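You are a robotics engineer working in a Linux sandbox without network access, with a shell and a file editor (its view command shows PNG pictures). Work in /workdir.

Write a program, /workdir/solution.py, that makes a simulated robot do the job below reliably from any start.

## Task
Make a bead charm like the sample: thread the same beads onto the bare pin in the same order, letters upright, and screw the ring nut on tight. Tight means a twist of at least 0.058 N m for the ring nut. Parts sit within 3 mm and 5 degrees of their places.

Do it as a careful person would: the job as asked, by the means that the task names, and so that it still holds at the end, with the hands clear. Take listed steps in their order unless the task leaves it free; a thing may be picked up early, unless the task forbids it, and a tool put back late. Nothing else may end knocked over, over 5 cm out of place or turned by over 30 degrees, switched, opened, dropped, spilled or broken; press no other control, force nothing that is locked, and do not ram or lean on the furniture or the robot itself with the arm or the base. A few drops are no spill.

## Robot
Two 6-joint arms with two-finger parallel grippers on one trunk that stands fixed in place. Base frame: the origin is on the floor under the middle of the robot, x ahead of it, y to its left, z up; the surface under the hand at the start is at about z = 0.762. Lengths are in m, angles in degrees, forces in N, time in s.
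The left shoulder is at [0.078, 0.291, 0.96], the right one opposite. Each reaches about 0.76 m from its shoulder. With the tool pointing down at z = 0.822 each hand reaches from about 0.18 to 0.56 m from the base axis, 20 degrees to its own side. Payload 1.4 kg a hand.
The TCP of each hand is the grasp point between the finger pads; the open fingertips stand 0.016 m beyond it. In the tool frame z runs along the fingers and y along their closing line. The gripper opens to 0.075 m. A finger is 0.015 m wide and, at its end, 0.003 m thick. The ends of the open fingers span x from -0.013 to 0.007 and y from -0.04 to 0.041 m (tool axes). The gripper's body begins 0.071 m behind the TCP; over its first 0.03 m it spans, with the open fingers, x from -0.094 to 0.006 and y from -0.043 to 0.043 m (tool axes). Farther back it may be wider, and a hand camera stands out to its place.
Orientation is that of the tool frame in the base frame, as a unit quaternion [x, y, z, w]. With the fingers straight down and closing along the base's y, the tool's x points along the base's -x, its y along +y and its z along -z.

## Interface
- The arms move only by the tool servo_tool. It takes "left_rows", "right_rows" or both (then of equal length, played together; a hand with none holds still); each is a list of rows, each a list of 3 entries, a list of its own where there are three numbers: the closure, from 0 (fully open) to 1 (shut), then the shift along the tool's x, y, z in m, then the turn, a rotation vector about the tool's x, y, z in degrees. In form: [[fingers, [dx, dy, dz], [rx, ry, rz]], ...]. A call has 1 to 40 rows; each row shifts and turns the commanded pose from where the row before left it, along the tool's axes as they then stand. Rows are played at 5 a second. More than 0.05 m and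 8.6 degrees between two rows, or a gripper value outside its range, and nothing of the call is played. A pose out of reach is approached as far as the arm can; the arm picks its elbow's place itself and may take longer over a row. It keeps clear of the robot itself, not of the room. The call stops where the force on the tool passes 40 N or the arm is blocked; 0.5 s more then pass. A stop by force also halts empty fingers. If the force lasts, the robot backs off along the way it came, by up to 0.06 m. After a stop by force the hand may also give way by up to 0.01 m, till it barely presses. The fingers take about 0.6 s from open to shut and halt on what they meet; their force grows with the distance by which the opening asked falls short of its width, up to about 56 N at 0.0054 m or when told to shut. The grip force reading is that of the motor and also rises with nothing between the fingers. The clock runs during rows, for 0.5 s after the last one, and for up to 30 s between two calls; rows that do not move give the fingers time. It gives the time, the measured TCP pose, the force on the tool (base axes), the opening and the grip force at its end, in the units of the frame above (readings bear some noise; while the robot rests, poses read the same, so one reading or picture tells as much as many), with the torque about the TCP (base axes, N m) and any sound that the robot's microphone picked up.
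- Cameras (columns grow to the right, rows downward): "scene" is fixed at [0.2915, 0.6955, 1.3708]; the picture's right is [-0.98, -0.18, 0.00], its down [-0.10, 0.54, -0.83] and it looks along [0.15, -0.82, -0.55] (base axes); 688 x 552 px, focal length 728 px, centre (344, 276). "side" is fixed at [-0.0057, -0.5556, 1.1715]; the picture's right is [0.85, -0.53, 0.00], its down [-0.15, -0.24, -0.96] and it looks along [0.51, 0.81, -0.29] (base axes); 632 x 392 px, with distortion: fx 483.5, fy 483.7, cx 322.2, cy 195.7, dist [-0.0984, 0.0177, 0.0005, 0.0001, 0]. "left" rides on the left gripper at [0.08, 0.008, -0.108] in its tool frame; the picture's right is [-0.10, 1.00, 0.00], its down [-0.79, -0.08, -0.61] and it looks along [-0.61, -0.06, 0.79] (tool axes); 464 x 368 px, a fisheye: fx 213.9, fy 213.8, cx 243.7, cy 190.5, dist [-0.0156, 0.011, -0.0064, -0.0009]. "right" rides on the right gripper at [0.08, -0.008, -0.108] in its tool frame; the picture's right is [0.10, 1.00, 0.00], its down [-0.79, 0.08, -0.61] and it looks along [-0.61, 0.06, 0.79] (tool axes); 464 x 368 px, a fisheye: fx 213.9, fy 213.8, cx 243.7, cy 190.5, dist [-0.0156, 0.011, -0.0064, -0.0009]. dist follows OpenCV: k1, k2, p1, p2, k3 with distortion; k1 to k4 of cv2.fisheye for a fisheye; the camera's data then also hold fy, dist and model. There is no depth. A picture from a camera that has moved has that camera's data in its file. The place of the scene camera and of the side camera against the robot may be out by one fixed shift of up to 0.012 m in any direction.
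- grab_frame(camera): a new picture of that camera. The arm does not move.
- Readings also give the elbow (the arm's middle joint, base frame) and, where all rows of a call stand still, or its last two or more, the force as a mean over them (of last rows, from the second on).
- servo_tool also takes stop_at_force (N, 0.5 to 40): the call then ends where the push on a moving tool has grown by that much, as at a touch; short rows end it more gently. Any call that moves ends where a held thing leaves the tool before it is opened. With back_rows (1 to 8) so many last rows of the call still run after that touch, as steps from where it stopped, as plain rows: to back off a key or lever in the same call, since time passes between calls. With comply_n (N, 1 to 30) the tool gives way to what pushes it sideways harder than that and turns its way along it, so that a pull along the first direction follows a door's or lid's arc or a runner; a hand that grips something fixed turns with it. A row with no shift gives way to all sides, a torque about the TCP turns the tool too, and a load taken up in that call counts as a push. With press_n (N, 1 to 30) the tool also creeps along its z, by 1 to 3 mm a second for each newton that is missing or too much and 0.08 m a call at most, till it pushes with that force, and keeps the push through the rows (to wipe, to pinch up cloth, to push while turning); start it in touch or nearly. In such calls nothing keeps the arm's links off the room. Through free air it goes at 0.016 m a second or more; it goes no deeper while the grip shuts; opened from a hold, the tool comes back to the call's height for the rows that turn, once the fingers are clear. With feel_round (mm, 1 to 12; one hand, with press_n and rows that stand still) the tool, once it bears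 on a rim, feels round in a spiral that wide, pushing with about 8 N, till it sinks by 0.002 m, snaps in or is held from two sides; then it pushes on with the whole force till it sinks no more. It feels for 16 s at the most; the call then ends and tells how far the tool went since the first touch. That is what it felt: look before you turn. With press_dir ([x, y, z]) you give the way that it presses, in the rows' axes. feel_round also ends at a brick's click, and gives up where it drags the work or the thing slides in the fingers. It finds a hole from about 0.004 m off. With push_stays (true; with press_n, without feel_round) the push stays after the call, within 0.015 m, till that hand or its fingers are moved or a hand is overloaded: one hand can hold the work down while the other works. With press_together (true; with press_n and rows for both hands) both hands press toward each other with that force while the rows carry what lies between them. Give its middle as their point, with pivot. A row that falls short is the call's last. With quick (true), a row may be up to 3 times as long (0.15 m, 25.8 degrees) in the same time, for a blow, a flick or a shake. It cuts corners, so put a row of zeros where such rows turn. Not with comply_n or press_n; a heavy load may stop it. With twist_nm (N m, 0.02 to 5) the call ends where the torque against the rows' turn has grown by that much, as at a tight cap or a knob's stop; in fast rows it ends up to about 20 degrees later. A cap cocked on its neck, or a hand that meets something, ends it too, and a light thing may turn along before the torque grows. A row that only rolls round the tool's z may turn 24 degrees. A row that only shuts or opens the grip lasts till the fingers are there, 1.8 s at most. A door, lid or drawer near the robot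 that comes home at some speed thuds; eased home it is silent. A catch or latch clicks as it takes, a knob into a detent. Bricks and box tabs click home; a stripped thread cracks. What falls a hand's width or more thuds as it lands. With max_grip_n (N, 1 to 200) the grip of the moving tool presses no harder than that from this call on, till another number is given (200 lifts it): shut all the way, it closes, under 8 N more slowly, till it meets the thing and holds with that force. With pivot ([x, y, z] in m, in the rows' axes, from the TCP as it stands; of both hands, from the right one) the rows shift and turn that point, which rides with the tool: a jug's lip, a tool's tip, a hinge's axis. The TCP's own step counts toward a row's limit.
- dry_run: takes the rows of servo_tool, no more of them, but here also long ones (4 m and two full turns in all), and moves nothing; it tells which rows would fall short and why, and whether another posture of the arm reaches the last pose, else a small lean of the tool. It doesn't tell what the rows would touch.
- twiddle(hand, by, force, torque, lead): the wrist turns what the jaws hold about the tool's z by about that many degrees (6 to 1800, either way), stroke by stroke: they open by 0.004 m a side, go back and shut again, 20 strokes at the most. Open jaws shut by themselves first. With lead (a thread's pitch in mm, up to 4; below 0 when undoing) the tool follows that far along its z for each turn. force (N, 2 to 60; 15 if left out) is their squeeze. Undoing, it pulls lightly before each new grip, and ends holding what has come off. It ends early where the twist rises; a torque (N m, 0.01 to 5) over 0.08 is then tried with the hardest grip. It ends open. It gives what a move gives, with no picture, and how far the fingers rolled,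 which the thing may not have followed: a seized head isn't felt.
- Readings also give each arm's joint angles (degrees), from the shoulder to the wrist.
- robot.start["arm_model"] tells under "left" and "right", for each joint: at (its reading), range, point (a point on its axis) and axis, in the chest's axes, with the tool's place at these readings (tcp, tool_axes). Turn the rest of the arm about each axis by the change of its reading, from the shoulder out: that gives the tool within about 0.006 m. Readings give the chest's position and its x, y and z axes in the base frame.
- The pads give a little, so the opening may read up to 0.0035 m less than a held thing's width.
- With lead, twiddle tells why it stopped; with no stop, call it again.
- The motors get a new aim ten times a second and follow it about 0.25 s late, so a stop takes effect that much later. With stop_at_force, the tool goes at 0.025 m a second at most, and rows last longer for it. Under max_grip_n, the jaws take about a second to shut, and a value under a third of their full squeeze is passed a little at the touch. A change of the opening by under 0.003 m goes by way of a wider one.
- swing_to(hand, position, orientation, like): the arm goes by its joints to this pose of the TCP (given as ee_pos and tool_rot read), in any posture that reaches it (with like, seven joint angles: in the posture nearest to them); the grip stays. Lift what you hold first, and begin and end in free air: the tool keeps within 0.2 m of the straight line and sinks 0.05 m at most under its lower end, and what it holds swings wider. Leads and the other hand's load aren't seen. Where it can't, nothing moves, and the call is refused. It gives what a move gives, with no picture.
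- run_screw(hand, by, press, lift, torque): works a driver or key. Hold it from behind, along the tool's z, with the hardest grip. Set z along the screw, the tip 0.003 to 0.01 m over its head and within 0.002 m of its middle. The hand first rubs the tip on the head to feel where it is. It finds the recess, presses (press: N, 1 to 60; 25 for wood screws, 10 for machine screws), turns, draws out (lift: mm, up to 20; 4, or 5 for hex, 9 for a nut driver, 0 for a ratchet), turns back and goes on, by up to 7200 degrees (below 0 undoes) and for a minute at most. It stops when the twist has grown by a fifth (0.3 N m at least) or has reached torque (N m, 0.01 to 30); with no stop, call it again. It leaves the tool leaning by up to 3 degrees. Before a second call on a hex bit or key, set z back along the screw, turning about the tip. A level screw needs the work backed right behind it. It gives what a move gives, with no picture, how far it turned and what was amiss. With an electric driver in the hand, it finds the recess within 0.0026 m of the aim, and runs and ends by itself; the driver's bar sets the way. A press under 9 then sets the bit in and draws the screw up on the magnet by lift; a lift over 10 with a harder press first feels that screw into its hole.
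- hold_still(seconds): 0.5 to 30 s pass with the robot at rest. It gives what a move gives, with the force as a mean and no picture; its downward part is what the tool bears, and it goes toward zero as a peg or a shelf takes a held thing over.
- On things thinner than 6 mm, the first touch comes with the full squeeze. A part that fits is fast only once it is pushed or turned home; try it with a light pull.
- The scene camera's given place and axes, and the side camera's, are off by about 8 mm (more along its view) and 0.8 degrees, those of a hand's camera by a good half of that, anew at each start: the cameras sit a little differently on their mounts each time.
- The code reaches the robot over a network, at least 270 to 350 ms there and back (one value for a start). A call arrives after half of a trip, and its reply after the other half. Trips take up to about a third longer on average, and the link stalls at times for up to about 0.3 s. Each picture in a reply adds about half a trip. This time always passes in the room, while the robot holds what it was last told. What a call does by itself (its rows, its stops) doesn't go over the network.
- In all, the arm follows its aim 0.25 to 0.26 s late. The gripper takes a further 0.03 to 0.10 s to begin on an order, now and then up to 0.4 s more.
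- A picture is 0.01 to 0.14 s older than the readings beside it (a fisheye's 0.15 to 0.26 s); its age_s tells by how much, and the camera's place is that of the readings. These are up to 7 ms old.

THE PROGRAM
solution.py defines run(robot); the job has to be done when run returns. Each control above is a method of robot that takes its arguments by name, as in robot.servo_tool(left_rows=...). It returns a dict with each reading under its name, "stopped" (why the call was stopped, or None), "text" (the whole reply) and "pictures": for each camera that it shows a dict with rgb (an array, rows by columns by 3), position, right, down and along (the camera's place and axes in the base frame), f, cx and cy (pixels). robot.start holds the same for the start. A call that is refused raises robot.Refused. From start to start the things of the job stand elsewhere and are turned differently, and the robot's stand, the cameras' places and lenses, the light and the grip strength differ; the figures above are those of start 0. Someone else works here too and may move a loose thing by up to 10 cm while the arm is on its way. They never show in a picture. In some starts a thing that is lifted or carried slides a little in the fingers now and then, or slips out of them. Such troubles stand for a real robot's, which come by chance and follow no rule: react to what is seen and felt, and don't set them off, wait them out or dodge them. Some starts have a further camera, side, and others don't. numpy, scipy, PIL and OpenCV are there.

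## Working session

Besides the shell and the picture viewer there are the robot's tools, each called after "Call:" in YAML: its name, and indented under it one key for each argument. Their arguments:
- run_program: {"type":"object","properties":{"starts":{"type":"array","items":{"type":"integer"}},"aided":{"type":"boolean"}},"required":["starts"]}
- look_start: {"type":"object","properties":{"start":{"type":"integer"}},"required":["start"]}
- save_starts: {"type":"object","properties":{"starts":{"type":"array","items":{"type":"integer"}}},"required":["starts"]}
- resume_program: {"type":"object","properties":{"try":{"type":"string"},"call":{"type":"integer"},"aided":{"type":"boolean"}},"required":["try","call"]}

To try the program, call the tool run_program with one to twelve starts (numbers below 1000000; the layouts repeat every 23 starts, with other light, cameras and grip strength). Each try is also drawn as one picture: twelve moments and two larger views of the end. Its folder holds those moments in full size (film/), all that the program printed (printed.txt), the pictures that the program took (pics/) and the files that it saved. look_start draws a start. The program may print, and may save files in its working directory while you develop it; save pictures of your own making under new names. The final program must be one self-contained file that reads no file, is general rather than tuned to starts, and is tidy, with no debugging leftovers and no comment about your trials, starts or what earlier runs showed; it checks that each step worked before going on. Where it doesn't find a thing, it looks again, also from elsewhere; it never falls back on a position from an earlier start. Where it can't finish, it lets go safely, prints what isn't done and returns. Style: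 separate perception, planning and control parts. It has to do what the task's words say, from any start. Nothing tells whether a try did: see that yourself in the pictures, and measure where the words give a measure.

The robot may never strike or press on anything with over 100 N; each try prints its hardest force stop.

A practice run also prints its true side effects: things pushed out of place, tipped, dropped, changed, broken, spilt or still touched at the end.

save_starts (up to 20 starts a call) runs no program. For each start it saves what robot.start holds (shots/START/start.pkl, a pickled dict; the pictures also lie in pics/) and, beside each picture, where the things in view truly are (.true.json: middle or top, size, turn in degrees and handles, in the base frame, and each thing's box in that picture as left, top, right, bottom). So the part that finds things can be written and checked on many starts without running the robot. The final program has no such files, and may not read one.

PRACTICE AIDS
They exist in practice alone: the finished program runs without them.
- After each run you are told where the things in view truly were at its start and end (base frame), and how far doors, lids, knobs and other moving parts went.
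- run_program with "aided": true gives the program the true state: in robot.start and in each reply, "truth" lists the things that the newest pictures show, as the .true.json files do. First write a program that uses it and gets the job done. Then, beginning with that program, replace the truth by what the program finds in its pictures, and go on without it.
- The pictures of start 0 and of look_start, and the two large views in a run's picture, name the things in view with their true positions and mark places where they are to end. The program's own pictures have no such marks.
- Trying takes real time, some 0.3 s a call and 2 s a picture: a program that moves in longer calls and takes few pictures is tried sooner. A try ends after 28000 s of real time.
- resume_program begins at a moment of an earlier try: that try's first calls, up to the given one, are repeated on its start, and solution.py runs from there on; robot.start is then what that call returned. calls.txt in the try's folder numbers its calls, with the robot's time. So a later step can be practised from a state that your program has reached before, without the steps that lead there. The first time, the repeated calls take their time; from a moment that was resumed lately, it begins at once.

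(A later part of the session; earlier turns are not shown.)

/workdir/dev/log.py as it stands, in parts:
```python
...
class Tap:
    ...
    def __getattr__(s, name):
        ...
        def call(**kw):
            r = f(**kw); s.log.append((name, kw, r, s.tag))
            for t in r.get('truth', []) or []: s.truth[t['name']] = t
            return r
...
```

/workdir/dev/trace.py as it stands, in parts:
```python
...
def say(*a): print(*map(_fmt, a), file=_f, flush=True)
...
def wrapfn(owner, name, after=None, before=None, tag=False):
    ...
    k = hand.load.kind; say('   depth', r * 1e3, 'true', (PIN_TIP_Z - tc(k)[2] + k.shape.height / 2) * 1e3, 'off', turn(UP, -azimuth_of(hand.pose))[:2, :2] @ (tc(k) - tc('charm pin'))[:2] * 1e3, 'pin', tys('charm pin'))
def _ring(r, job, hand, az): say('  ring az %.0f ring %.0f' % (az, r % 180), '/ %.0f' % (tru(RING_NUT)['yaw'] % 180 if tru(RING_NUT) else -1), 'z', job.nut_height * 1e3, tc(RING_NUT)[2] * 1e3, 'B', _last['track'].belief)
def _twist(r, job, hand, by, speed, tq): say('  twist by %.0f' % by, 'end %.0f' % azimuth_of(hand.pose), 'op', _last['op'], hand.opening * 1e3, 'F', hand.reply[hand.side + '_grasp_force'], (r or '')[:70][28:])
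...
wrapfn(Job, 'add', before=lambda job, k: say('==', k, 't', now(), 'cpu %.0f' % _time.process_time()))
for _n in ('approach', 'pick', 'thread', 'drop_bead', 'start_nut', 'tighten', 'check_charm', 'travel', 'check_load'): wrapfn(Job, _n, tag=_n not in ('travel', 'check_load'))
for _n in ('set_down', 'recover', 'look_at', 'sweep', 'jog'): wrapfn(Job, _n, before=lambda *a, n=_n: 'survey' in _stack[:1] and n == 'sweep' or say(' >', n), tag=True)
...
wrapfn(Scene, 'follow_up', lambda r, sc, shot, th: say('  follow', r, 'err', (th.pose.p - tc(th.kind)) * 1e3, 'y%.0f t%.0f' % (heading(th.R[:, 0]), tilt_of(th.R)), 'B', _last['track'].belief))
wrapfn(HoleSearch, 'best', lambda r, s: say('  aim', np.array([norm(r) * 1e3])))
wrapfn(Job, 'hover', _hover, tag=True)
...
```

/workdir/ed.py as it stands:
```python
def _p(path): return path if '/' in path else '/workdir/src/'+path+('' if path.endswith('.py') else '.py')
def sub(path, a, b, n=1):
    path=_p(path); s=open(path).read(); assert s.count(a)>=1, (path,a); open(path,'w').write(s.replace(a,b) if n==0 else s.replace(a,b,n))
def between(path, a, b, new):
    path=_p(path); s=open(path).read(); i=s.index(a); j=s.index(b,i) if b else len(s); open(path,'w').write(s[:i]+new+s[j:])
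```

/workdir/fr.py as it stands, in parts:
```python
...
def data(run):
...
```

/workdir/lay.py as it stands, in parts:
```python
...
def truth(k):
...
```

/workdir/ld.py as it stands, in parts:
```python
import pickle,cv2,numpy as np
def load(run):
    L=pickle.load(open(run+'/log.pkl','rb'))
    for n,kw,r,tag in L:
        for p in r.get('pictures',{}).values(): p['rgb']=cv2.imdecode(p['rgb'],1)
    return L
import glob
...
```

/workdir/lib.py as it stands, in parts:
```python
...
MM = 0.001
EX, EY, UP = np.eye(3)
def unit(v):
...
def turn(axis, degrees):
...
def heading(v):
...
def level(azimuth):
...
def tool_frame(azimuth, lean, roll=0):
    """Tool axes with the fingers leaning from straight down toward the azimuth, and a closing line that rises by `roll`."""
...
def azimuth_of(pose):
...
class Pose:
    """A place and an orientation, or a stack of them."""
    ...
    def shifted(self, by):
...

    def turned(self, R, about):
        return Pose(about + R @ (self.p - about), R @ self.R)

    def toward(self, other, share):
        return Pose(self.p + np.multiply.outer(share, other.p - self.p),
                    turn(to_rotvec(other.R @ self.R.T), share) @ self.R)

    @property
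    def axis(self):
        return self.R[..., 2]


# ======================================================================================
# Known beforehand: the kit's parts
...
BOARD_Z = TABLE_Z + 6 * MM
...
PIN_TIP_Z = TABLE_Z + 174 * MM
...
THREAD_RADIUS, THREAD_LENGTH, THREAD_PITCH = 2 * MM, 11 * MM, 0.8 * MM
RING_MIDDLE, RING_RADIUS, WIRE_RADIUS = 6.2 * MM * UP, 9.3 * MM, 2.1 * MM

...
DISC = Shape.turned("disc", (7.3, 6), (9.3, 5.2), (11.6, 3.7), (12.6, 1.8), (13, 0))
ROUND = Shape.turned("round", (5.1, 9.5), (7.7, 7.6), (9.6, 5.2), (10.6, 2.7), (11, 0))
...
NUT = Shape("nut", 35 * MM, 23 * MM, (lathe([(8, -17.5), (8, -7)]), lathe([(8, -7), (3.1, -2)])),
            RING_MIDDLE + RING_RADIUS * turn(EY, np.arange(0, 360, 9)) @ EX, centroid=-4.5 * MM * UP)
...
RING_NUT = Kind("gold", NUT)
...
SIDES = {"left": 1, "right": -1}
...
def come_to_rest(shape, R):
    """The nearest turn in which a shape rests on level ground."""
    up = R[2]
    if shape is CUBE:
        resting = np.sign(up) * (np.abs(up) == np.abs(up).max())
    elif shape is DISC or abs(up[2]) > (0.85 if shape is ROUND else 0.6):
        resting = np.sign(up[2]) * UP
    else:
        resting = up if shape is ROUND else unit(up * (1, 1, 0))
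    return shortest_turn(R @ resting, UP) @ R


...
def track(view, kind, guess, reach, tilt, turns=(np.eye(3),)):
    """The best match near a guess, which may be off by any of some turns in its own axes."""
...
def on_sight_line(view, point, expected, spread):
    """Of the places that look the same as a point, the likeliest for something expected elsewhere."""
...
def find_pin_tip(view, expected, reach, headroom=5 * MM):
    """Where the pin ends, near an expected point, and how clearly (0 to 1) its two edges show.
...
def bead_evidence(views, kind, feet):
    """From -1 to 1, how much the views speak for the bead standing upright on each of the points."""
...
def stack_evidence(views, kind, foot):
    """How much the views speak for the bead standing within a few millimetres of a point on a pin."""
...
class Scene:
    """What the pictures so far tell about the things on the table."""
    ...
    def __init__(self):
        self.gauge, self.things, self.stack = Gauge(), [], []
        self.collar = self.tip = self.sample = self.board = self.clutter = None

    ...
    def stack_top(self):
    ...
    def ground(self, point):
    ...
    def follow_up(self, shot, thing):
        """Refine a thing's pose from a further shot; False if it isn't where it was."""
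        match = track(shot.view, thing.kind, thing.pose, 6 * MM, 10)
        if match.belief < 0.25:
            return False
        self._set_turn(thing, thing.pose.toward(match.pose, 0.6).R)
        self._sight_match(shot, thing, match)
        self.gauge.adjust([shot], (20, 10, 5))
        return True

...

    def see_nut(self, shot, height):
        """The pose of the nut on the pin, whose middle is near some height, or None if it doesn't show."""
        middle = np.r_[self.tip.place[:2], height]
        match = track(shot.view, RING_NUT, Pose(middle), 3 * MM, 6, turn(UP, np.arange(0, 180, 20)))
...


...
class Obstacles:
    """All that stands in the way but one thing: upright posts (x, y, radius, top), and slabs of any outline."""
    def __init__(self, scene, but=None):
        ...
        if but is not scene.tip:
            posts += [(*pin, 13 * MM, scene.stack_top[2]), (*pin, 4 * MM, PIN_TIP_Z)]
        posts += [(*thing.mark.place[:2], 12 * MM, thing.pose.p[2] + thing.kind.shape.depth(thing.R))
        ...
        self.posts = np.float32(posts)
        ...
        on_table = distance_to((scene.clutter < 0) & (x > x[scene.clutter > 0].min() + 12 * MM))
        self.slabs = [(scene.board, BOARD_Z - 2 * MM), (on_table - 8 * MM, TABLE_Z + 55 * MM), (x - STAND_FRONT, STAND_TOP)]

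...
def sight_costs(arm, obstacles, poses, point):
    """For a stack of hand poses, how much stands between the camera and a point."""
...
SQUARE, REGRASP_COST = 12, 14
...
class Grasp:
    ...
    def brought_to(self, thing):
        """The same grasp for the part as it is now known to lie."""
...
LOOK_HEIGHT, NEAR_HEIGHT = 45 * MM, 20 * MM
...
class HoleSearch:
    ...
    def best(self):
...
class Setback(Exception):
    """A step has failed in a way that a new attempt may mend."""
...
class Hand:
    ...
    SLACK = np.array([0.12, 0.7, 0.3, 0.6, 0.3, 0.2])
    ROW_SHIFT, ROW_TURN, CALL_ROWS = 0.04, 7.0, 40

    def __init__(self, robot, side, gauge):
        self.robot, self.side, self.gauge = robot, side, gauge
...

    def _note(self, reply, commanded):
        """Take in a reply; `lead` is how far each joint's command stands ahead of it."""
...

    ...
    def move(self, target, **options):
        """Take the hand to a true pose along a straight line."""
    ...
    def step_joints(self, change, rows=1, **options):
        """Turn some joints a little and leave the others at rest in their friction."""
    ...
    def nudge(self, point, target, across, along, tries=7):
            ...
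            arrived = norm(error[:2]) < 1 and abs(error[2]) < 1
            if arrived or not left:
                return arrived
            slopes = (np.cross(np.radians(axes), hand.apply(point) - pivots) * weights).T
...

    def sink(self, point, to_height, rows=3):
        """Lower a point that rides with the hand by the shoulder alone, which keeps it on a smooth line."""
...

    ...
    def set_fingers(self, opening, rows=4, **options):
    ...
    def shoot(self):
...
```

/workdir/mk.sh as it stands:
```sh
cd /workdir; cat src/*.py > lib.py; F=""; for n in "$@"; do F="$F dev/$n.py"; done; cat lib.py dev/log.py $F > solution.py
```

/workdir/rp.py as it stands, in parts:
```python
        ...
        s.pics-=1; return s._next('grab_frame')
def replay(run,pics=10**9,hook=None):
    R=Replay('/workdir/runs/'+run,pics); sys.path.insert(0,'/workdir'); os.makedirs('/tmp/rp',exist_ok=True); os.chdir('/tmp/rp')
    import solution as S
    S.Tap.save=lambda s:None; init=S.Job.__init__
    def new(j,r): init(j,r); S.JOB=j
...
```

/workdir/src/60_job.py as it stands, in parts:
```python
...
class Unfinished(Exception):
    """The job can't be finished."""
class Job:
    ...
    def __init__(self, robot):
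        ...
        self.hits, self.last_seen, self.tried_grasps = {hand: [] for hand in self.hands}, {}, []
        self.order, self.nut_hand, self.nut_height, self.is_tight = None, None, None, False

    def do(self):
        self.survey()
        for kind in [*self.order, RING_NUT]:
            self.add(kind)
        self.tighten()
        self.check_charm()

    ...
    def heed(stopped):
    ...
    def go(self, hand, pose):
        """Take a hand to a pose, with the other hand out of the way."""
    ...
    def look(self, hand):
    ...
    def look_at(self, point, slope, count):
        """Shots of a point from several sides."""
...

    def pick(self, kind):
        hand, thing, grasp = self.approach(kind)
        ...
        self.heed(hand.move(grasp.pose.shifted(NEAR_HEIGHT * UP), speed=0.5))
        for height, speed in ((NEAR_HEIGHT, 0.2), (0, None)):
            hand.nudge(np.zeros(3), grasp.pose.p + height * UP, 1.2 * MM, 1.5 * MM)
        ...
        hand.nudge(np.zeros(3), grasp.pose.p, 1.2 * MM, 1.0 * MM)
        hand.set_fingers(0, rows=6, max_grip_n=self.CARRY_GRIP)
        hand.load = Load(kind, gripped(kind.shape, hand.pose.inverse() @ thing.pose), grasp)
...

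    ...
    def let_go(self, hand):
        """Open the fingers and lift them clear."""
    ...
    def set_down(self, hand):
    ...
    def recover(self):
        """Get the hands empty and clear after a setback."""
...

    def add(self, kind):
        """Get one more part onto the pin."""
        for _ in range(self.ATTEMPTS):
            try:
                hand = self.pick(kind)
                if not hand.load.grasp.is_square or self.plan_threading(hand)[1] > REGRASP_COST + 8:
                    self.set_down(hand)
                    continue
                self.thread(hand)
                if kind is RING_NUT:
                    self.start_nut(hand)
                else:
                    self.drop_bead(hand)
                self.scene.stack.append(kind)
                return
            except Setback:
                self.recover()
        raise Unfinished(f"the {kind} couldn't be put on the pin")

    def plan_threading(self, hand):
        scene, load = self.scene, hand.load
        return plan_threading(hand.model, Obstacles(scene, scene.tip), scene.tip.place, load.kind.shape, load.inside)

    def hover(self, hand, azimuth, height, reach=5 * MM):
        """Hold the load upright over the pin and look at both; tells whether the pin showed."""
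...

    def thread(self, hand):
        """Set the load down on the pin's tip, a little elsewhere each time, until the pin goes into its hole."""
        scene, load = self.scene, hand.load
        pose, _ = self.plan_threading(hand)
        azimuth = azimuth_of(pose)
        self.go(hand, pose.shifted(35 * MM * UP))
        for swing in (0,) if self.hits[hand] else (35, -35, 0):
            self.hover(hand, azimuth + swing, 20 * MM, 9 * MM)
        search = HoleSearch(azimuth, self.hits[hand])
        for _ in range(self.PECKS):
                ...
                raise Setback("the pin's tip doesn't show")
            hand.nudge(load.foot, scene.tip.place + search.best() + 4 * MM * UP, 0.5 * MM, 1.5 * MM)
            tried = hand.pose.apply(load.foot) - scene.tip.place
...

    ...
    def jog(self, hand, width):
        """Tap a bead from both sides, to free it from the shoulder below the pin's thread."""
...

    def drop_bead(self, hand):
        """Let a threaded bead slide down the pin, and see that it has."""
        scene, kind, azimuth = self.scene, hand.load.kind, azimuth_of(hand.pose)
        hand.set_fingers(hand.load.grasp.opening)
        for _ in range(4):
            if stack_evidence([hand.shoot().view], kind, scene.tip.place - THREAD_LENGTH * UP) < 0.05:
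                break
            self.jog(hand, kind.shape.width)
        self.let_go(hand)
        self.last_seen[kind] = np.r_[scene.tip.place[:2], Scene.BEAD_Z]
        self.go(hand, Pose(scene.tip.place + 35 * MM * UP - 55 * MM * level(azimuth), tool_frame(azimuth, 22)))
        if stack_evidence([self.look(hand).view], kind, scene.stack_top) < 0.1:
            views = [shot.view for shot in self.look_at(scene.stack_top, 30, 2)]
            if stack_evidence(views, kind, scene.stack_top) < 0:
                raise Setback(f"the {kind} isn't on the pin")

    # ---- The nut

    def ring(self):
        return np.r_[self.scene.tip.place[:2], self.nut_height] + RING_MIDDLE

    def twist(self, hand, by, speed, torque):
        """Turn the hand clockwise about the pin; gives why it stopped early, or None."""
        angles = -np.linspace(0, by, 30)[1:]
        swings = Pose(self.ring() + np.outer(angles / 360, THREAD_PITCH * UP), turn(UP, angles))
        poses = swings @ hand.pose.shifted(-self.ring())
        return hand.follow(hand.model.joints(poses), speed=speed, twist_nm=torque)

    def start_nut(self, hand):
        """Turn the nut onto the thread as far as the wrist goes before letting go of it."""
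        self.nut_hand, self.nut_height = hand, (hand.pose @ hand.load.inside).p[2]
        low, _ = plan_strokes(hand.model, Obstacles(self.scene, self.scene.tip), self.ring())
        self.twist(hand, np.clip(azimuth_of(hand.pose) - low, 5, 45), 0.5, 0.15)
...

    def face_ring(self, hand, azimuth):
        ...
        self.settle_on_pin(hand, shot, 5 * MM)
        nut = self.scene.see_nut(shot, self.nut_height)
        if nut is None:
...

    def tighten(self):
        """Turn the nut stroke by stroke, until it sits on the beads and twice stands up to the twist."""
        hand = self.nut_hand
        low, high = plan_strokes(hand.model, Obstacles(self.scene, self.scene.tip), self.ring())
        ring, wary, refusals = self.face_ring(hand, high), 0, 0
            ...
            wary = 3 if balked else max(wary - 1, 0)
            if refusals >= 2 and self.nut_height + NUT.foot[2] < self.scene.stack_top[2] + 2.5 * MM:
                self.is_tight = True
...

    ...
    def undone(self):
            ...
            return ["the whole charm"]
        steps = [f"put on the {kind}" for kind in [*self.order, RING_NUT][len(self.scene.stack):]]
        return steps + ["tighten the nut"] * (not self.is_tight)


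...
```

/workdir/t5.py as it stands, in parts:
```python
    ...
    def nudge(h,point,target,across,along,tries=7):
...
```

View /workdir/v/a.png

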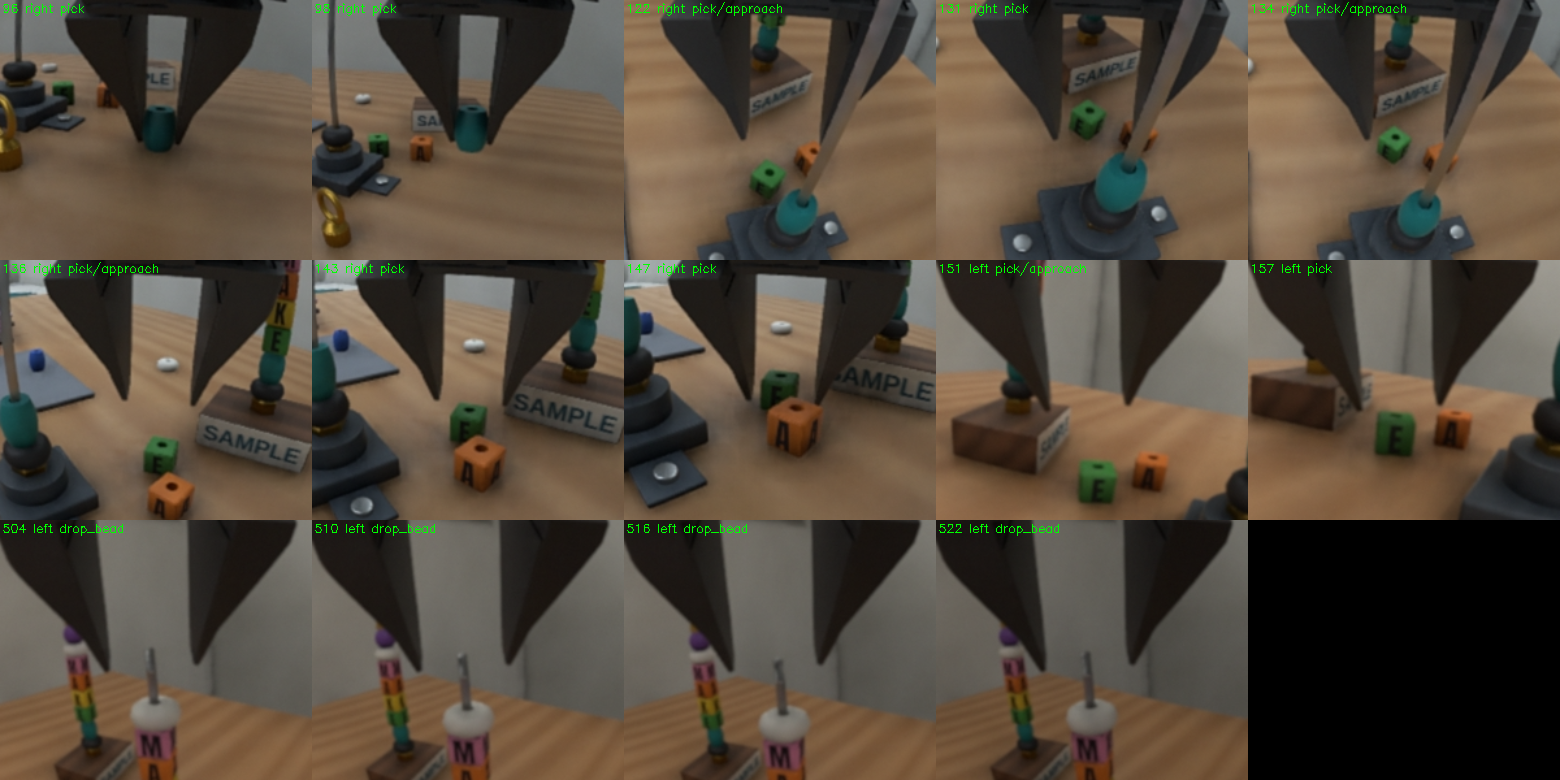

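```bash
cd /workdir; python - <<'E'
from fr import *
for run,s in product(('021_start10','021_start2','019_start1','018_start4'),SIDES):
    D=data(run)[s]; o=run[4:]+' '+s[0]
    for j in (0,1,2,3):
        R=np.array([(abs(b['g'][j]),(b['lead'][j]-a['lead'][j])*np.sign(b['dq'][j])/2,b['rows']) for a,b in zip(D,D[1:]) if a['dq'][j]*b['dq'][j]<0 and min(abs(a['dq'][j]),abs(b['dq'][j]))>.08 and np.abs(b['dq']).max()<5 and max(a['F'][2],b['F'][2])<5]).reshape(-1,3)
        if len(R)>5:
            o+=' | j%d n%d med %.2f sd %.2f'%(j+1,len(R),np.median(R[:,1]),R[:,1].std())
            if j==1: o+=' fit %s g %.1f-%.1f'%(np.polyfit(R[:,0],R[:,1],1),R[:,0].min(),R[:,0].max())
    F=np.array([d['F'][2] for d in D if d['tag'] in('pick','pick/approach','thread/hover')]); print(o,'Fz',np.percentile(F,[50,90,97]).round(1) if len(F) else '')
E
python - <<'E'
import pickle,numpy as np
for r in('021_start10','021_start2'):
    o=[c for c in pickle.load(open('/tmp/nud%s.pkl'%r,'rb')) if c['tag']=='thread']
    for k in range(8): print(k,np.percentile([np.hypot(*c['seq'][min(k,len(c['seq'])-1)][:2]) for c in o],[50,80]).round(1),np.percentile([abs(c['seq'][min(k,len(c['seq'])-1)][2]) for c in o],[50,80]).round(1),end='; ')
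    print()
E
```

```text
start10 l | j1 n30 med 0.00 sd 0.05 | j2 n31 med 0.81 sd 0.41 fit [0.01 0.64] g 3.5-11.9 | j3 n37 med 0.04 sd 0.28 | j4 n30 med -0.09 sd 0.20 Fz [ 1.3 14.8 23.9]
start10 r | j1 n69 med -0.01 sd 0.09 | j2 n60 med 0.73 sd 0.45 fit [0.   0.68] g 5.0-12.2 | j3 n67 med 0.08 sd 0.31 | j4 n69 med -0.08 sd 0.26 Fz [0.3 2.  2.9]
start2 l | j1 n61 med 0.03 sd 0.10 | j2 n62 med 0.80 sd 0.47 fit [-0.04  1.13] g 9.2-12.9 | j3 n75 med -0.06 sd 0.31 | j4 n87 med -0.08 sd 0.24 Fz [-0.1  2.5  3.2]
start2 r | j1 n65 med 0.00 sd 0.06 | j2 n57 med 0.69 sd 0.51 fit [-0.13  1.61] g 6.0-12.1 | j3 n58 med -0.05 sd 0.27 | j4 n59 med -0.09 sd 0.19 Fz [0.5 2.4 3.5]
start1 l | j1 n33 med 0.01 sd 0.06 | j2 n55 med 0.77 sd 0.36 fit [-0.07  1.2 ] g 5.2-12.2 | j3 n30 med 0.08 sd 0.43 | j4 n57 med -0.15 sd 0.31 Fz [0.  2.  2.5]
start1 r | j1 n10 med 0.08 sd 0.06 | j2 n12 med 0.84 sd 0.34 fit [ 0.08 -0.01] g 8.1-10.1 | j3 n13 med -0.06 sd 0.27 | j4 n15 med -0.08 sd 0.22 Fz [1.5 3.  3.7]
start4 l Fz [2.  2.5 2.6]
start4 r Fz [1.4 2.5 2.7]
0 [2.1 3.4] [4.  8.1]; 1 [1.4 2.6] [1.7 4.3]; 2 [1.3 2.2] [1.7 3.6]; 3 [0.9 1.6] [0.9 2.8]; 4 [0.8 1.3] [0.9 2.5]; 5 [0.9 1.3] [0.9 1.8]; 6 [0.5 1.1] [0.6 1.5]; 7 [0.5 1. ] [0.6 1.1]; 
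0 [2.  3.3] [3.8 7.3]; 1 [1.  1.9] [2.5 4.6]; 2 [1.1 1.8] [1.7 2.4]; 3 [1.  1.5] [1.1 3.1]; 4 [0.7 1.3] [1.1 2.3]; 5 [0.5 1.1] [0.8 1.7]; 6 [0.5 1.1] [0.7 1.5]; 7 [0.5 1.5] [0.7 1.9]; 
```

```bash
cd /workdir; python - <<'E'
from ed import *
# contact
sub('50_control','''    def _note(self''','''    @property
    def bears_down(self):
        """Whether the hand presses on something under it."""
        return self.reply[f"{self.side}_contact_force"][2] > self.TOUCH

    def _note(self''')
sub('50_control','''    ROW_SHIFT, ROW_TURN, CALL_ROWS = 0.04, 7.0, 40
''','''    ROW_SHIFT, ROW_TURN, CALL_ROWS = 0.04, 7.0, 40
    TOUCH = 5.5
''')
sub('50_control','''            if arrived or not left:
''','''            if arrived or not left or self.bears_down:
''')
sub('50_control','''    def sink(self''','''    def ease_off(self):
        """Stop pressing on what is under the hand."""
        for _ in range(4):
            if self.bears_down:
                self.step_joints(-0.05 * np.eye(6)[1])

    def sink(self''')
between('60_job','''        for height, speed in ((NEAR_HEIGHT''','''        hand.set_fingers(0, rows=6''','''        hand.nudge(np.zeros(3), grasp.pose.p + NEAR_HEIGHT * UP, 1.5 * MM, 3 * MM)
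        if not self.follow_up(hand, thing) and sight_costs(hand.model, Obstacles(self.scene, thing), hand.pose[None], thing.pose.p) < 2:
            raise Setback(f"the {kind} is no longer between the fingers")
        grasp = grasp.brought_to(thing)
        self.heed(hand.move(grasp.pose.shifted(2 * MM * UP), speed=0.2))
        hand.nudge(np.zeros(3), grasp.pose.p + MM * UP, 1.5 * MM, 2 * MM)
        self.follow_up(hand, thing)
        grasp = grasp.brought_to(thing)
        hand.nudge(np.zeros(3), grasp.pose.p, 1.2 * MM, 1.0 * MM)
        if hand.bears_down and hand.pose.p[2] - grasp.pose.p[2] > (1 + len(self.tried_grasps)) * MM:
            raise Setback(f"the fingers can't get down to the {kind}")
        hand.ease_off()
''')
sub('60_job','''    def pick(self, kind):''','''    def follow_up(self, hand, thing):
        shot = self.look(hand)
        shows = self.scene.follow_up(shot, thing)
        hand.play = shot.play
        return shows

    def pick(self, kind):''')
sub('32_chart','''        if match.belief < 0.25:
            return False''','''        if match.belief < 0.3:
            return False''')
# board, clutter, nut as obstacles
sub('40_plan','''        self.slabs = [(scene.board, BOARD_Z - 2 * MM), (on_table - 8 * MM,''','''        is_on_board = isinstance(but, Thing) and scene.ground(but.mark.place) == BOARD_Z
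        self.slabs = [(scene.board - MM, BOARD_Z + (-4 if is_on_board else 1) * MM), (on_table - 12 * MM,''')
sub('40_plan','''(*pin, 13 * MM, scene.stack_top[2]), (*pin, 4 * MM, PIN_TIP_Z)]''','''(*pin, 13 * MM, scene.stack_top[2] + NUT.height * bool(scene.nut_height)), (*pin, 4 * MM, PIN_TIP_Z)]''')
sub('32_chart','''self.board = self.clutter = None''','''self.board = self.clutter = self.nut_height = None''')
between('32_chart','''    def see_nut''',None,'''    def see_nut(self, shot):
        """The azimuth, modulo 180, of the ring of the nut on the pin, or None if it doesn't show; its height is noted."""
        middle = np.r_[self.tip.place[:2], self.nut_height]
        match = track(shot.view, RING_NUT, Pose(middle), 4 * MM, 6, turn(UP, np.arange(0, 180, 20)))
        if match.belief < 0.25:
            return None
        self.nut_height += 0.6 * (on_sight_line(shot.view, match.pose.p, middle, np.array([1, 1, 10]))[2] - self.nut_height)
        return heading(match.pose.R[:, 0])


''')
# disc on edge
sub('24_match','''    elif shape is DISC or abs(up[2]) > (0.85 if shape is ROUND else 0.6):
        resting = np.sign(up[2]) * UP
    else:
        resting = up if shape is ROUND else unit(up * (1, 1, 0))''','''    elif abs(up[2]) > (0.85 if shape is ROUND else 0.6):
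        resting = np.sign(up[2]) * UP
    else:
        resting = up if shape in (ROUND, DISC) else unit(up * (1, 1, 0))''')
# threading and dropping
between('60_job','''    def add(self, kind):''','''    def plan_threading''','''    def add(self, kind):
        """Get one more part onto the pin."""
        was_at_pin = None
        for _ in range(self.ATTEMPTS):
            try:
                if was_at_pin and self.is_on_pin(was_at_pin, kind):
                    return was_at_pin
                was_at_pin, hand = None, self.pick(kind)
                if not hand.load.grasp.is_square or self.plan_threading(hand)[1] > REGRASP_COST + 8:
                    self.set_down(hand)
                    continue
                self.bring_to_pin(hand)
                was_at_pin = hand
                self.thread(hand)
                if kind is RING_NUT:
                    self.start_nut(hand)
                    return hand
                self.drop_bead(hand)
            except Setback:
                self.recover()
        raise Unfinished(f"the {kind} couldn't be put on the pin")

''')
sub('60_job','''        for kind in [*self.order, RING_NUT]:
            self.add(kind)
        self.tighten()
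''','''        for kind in self.order:
            self.add(kind)
            self.scene.stack.append(kind)
        self.tighten(self.add(RING_NUT))
''')
sub('60_job','''    def thread(self, hand):
        """Set the load down on the pin's tip, a little elsewhere each time, until the pin goes into its hole."""
        scene, load = self.scene, hand.load
        pose, _ = self.plan_threading(hand)
        azimuth = azimuth_of(pose)
        self.go(hand, pose.shifted(35 * MM * UP))
        for swing in (0,) if self.hits[hand] else (35, -35, 0):
            self.hover(hand, azimuth + swing, 20 * MM, 9 * MM)
''','''    def bring_to_pin(self, hand):
        """Carry the load over the pin; a hand that is new there first looks at the tip from both sides."""
        pose, _ = self.plan_threading(hand)
        self.go(hand, pose.shifted(35 * MM * UP))
        for swing in (0,) if self.hits[hand] else (35, -35, 0):
            self.hover(hand, azimuth_of(pose) + swing, 20 * MM, 9 * MM)

    def thread(self, hand):
        """Set the load down on the pin's tip, a little elsewhere each time, until the pin goes into its hole."""
        scene, load, azimuth = self.scene, hand.load, azimuth_of(hand.pose)
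''')
sub('60_job','''search.best() + 4 * MM * UP, 0.5 * MM, 1.5 * MM)''','''search.best() + 6 * MM * UP, 0.6 * MM, 2.5 * MM)''')
between('60_job','''    def drop_bead''','''    # ---- The nut''','''    def drop_bead(self, hand):
        """Let a threaded bead slide down the pin."""
        kind, tip = hand.load.kind, self.scene.tip.place
        hand.set_fingers(hand.load.grasp.opening)
        for _ in range(5):
            view = hand.shoot().view
            if stack_evidence([view], kind, tip - THREAD_LENGTH * UP) < 0.05 or find_pin_tip(view, tip, 4 * MM)[1] > 0.7:
                break
            self.jog(hand, kind.shape.width)
        self.last_seen[kind] = np.r_[tip[:2], Scene.BEAD_Z]
        self.let_go(hand)

    def is_on_pin(self, hand, kind):
        """Look whether a part that has left the hand now sits on top of the stack."""
        scene = self.scene
        azimuth = heading(scene.tip.place - hand.linkage.base)
        self.go(hand, Pose(scene.tip.place + 40 * MM * UP - 55 * MM * level(azimuth), tool_frame(azimuth, 22)))
        shot = self.look(hand)
        if kind is RING_NUT:
            scene.nut_height = NUT_SET_Z
            if scene.see_nut(shot) is None:
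                scene.nut_height = None
            return bool(scene.nut_height)
        return (stack_evidence([shot.view], kind, scene.stack_top) > 0.1
                or stack_evidence([shot.view for shot in self.look_at(scene.stack_top, 30, 2)], kind, scene.stack_top) > 0)

''')
sub('10_known','''RING_MIDDLE,''','''NUT_SET_Z = PIN_TIP_Z + 13 * MM
RING_MIDDLE,''')
sub('60_job','''np.r_[self.scene.tip.place[:2], self.nut_height] + RING_MIDDLE''','''np.r_[self.scene.tip.place[:2], self.scene.nut_height] + RING_MIDDLE''')
sub('60_job','''        self.nut_hand, self.nut_height = hand, (hand.pose @ hand.load.inside).p[2]
''','''        self.scene.nut_height = NUT_SET_Z
''')
between('60_job','''        nut = self.scene.see_nut(shot, self.nut_height)''','''    def tighten''','''        ring = self.scene.see_nut(shot)
        if ring is None:
            raise Unfinished("the nut doesn't show on the pin")
        return ring

''')
sub('60_job','''    def tighten(self):''','''    def tighten(self, hand):''')
sub('60_job','''        hand = self.nut_hand
''','')
sub('60_job','''and self.nut_height + NUT''','''and self.scene.nut_height + NUT''')
sub('60_job','''self.order, self.nut_hand, self.nut_height, self.is_tight = None, None, None, False''','''self.order, self.is_tight = None, False''')
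sub('60_job','''        steps = [f"put on the {kind}" for kind in [*self.order, RING_NUT][len(self.scene.stack):]]
''','''        steps = [f"put on the {kind}" for kind in self.order[len(self.scene.stack):] + [RING_NUT] * (not self.scene.nut_height)]
''')
sub('dev/trace.py','job.nut_height','job.scene.nut_height')
sub('dev/trace.py',"'pick', 'thread',","'pick', 'bring_to_pin', 'is_on_pin', 'thread',")
sub('dev/trace.py',"wrapfn(HoleSearch,","wrapfn(Hand, 'ease_off', before=lambda h: h.bears_down and say('  TOUCH', h.reply[h.side + '_contact_force'][2]))\nwrapfn(HoleSearch,")
E
grep -n "def tighten" -A32 src/60_job.py | head -5; ls runs/021_start10/pics | head -12 | tr '\n' ' '; python - <<'E'
from ld import *
L=load('runs/021_start10'); P=[(i,c,p) for i,l in enumerate(L) for c,p in l[2].get('pictures',{}).items()]
import os; F=sorted(f for f in os.listdir('runs/021_start10/pics') if f.endswith('png')); print(len(P),len(F),F[:8],[(i,c) for i,c,p in P[:8]])
print(np.abs(cv2.imread('runs/021_start10/pics/'+F[10])[...,::-1].astype(int)-P[10][2]['rgb']).max())
print([(len(l[1].get('right_rows',[])),round(l[2]['t']-L[i-1][2]['t'],1)) for i,l in enumerate(L) if 'twist_nm' in l[1]][:8])
E
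```

```text
377:    def tighten(self, hand):
378-        """Turn the nut stroke by stroke, until it sits on the beads and twice stands up to the twist."""
379-        low, high = plan_strokes(hand.model, Obstacles(self.scene, self.scene.tip), self.ring())
380-        ring, wary, refusals = self.face_ring(hand, high), 0, 0
381-        for _ in range(self.STROKES):
000_left.json 000_left.png 000_right.json 000_right.png 000_scene.json 000_scene.png 000_side.json 000_side.png 003_left.json 003_left.png 006_left.json 006_left.png 187 187 ['000_left.png', '000_right.png', '000_scene.png', '000_side.png', '003_left.png', '006_left.png', '008_left.png', '011_left.png'] [(0, 'scene'), (0, 'right'), (0, 'left'), (0, 'side'), (3, 'left'), (5, 'left'), (7, 'left'), (9, 'left')]
0Traceback (most recent call last):
  File "<stdin>", line 5, in <module>
KeyError: 't'
```

```bash
cd /workdir; python - <<'E'
from ed import *
sub('60_job','''            except Setback:
                self.recover()
        raise Unfinished(f"the {kind} couldn't''','''            except Setback:
                if was_at_pin and was_at_pin.load and was_at_pin.holds:
                    was_at_pin = None
                self.recover()
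        raise Unfinished(f"the {kind} couldn't''')
between('dev/log.py','            r = f(**kw);',None,'''            r = f(**kw); s.log.append((name, kw, _lean(r), s.tag))
            for t in r.get('truth', []) or []: s.truth[t['name']] = t
            return r
        return call
    def save(s):
        _pickle.dump([(n, kw, _lean(r), tag) for n, kw, r, tag in s.log], open('log.pkl', 'wb'))
def _lean(r): return dict(r, pictures={c: dict(p, rgb=None) for c, p in r.get('pictures', {}).items()})
''')
sub('./ld.py','''    for n,kw,r,tag in L:
        for p in r.get('pictures',{}).values(): p['rgb']=cv2.imdecode(p['rgb'],1)
''','''    F={c:iter(sorted(glob.glob(run+'/pics/*_%s.png'%c),key=lambda f:int(f.split('/')[-1].split('_')[0]))) for c in('left','right','scene','side')}
    for n,kw,r,tag in L:
        for c,p in r.get('pictures',{}).items(): p['rgb']=cv2.imdecode(p['rgb'],1) if p['rgb'] is not None else cv2.imread(next(F[c]))[...,::-1].copy()
''')
sub('./ld.py','import pickle,cv2,','import glob,pickle,cv2,')
sub('./rp.py','def replay(run,pics=10**9,hook=None):','def replay(run,pics=10**9,hook=None,own=False):')
sub('./rp.py','''    import solution as S
''','''    if own: sys.path.insert(0,'/workdir/runs/'+run)
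    import solution as S
''')
E
cat > t6.py <<'E'
from rp import *
def hook(S):
    def after(r,job,hand,az,h,reach=0):
        sc=job.scene; k=hand.load.kind
        if k is not S.RING_NUT and h>.015:
            v=last[0].view; mid=sc.stack_top-k.shape.foot; m=S.track(v,k,S.Pose(mid),.003,3,S.turn(S.UP,(0,) if k.shape.is_round else (0,22,45,68)))
            print(' no ',k,'ev %.2f B %.2f'%(S.bead_evidence([v],k,sc.stack_top+np.outer(np.arange(-4,5),S.UP)*.001).max(),m.belief))
    last=[None]; S.wrapfn(S.Hand,'shoot',lambda r,h:last.__setitem__(0,r)); S.wrapfn(S.Job,'hover',after)
    def ev(r,v,k,f):
        if abs(f[2]-S.JOB.scene.stack_top[2])<1e-6:
            m=S.track(v[0],k,S.Pose(f-k.shape.foot),.003,3,S.turn(S.UP,(0,) if k.shape.is_round else (0,22,45,68))); print('YES ',k,'ev %.2f B %.2f'%(r,m.belief))
    S.wrapfn(S.G,'stack_evidence',ev)
replay(sys.argv[1],hook=hook,own=True)
E
export OMP_NUM_THREADS=1 OPENBLAS_NUM_THREADS=1; python t6.py 021_start10 > c1.txt & python t6.py 021_start2 >c2.txt; wait; paste c1.txt c2.txt | sed 's/ bead//g'
```

```text
 no  black disc ev -0.51 B 0.02	 no  black disc ev -0.54 B 0.01
 no  black disc ev -0.73 B 0.02	 no  black disc ev -0.67 B 0.01
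 no  black disc ev -0.69 B 0.01	 no  black disc ev -0.67 B 0.01
YES  black disc ev 0.65 B 0.87	YES  black disc ev 0.63 B 0.88
 no  teal barrel ev -0.87 B 0.02	 no  teal barrel ev -0.87 B 0.02
YES  teal barrel ev 0.24 B 0.85	YES  teal barrel ev 0.46 B 0.88
 no  green letter ev -0.90 B 0.01	 no  green letter ev -0.91 B -0.02
 no  green letter ev -0.90 B 0.03	 no  green letter ev -0.91 B 0.03
 no  green letter ev -0.90 B 0.01	 no  green letter ev -0.91 B 0.01
YES  green letter ev 0.62 B 0.91	YES  green letter ev 0.64 B 0.90
 no  yellow letter ev -0.91 B 0.02	 no  yellow letter ev -0.90 B 0.02
YES  yellow letter ev 0.59 B 0.60	YES  yellow letter ev 0.55 B 0.60
 no  orange letter ev -0.58 B 0.04	 no  orange letter ev -0.57 B 0.09
YES  orange letter ev 0.46 B 0.71	YES  orange letter ev 0.39 B 0.79
 no  pink letter ev -0.91 B -0.07	 no  pink letter ev -0.92 B -0.06
YES  pink letter ev 0.63 B 0.72	YES  pink letter ev 0.64 B 0.76
 no  white disc ev -0.55 B -0.32	 no  white disc ev -0.56 B -0.01
YES  white disc ev 0.66 B 0.73	YES  white disc ev 0.78 B 0.80
 no  purple round ev -0.94 B -0.00	 no  purple round ev -0.95 B 0.01
YES  purple round ev 0.70 B 0.90	YES  purple round ev 0.74 B 0.85
The charm is made and its nut is tight.	The charm is made and its nut is tight.
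```

```bash
cd /workdir && sh mk.sh trace && wc -l src/*.py lib.py solution.py && python -c "import ast;ast.parse(open('solution.py').read())" && python -m pyflakes lib.py 2>/dev/null | head -20; ls runs | tail
```

```text
   110 src/00_head.py
   143 src/10_known.py
    75 src/12_arm.py
   203 src/20_view.py
   302 src/24_match.py
   142 src/30_gauge.py
   336 src/32_chart.py
   333 src/40_plan.py
   170 src/50_control.py
   436 src/60_job.py
  2250 lib.py
  2352 solution.py
  6852 total
013_start4
014_start4
015_start4
016_start4
017_start4
018_start4
019_start1
020_start2
021_start10
021_start2
```

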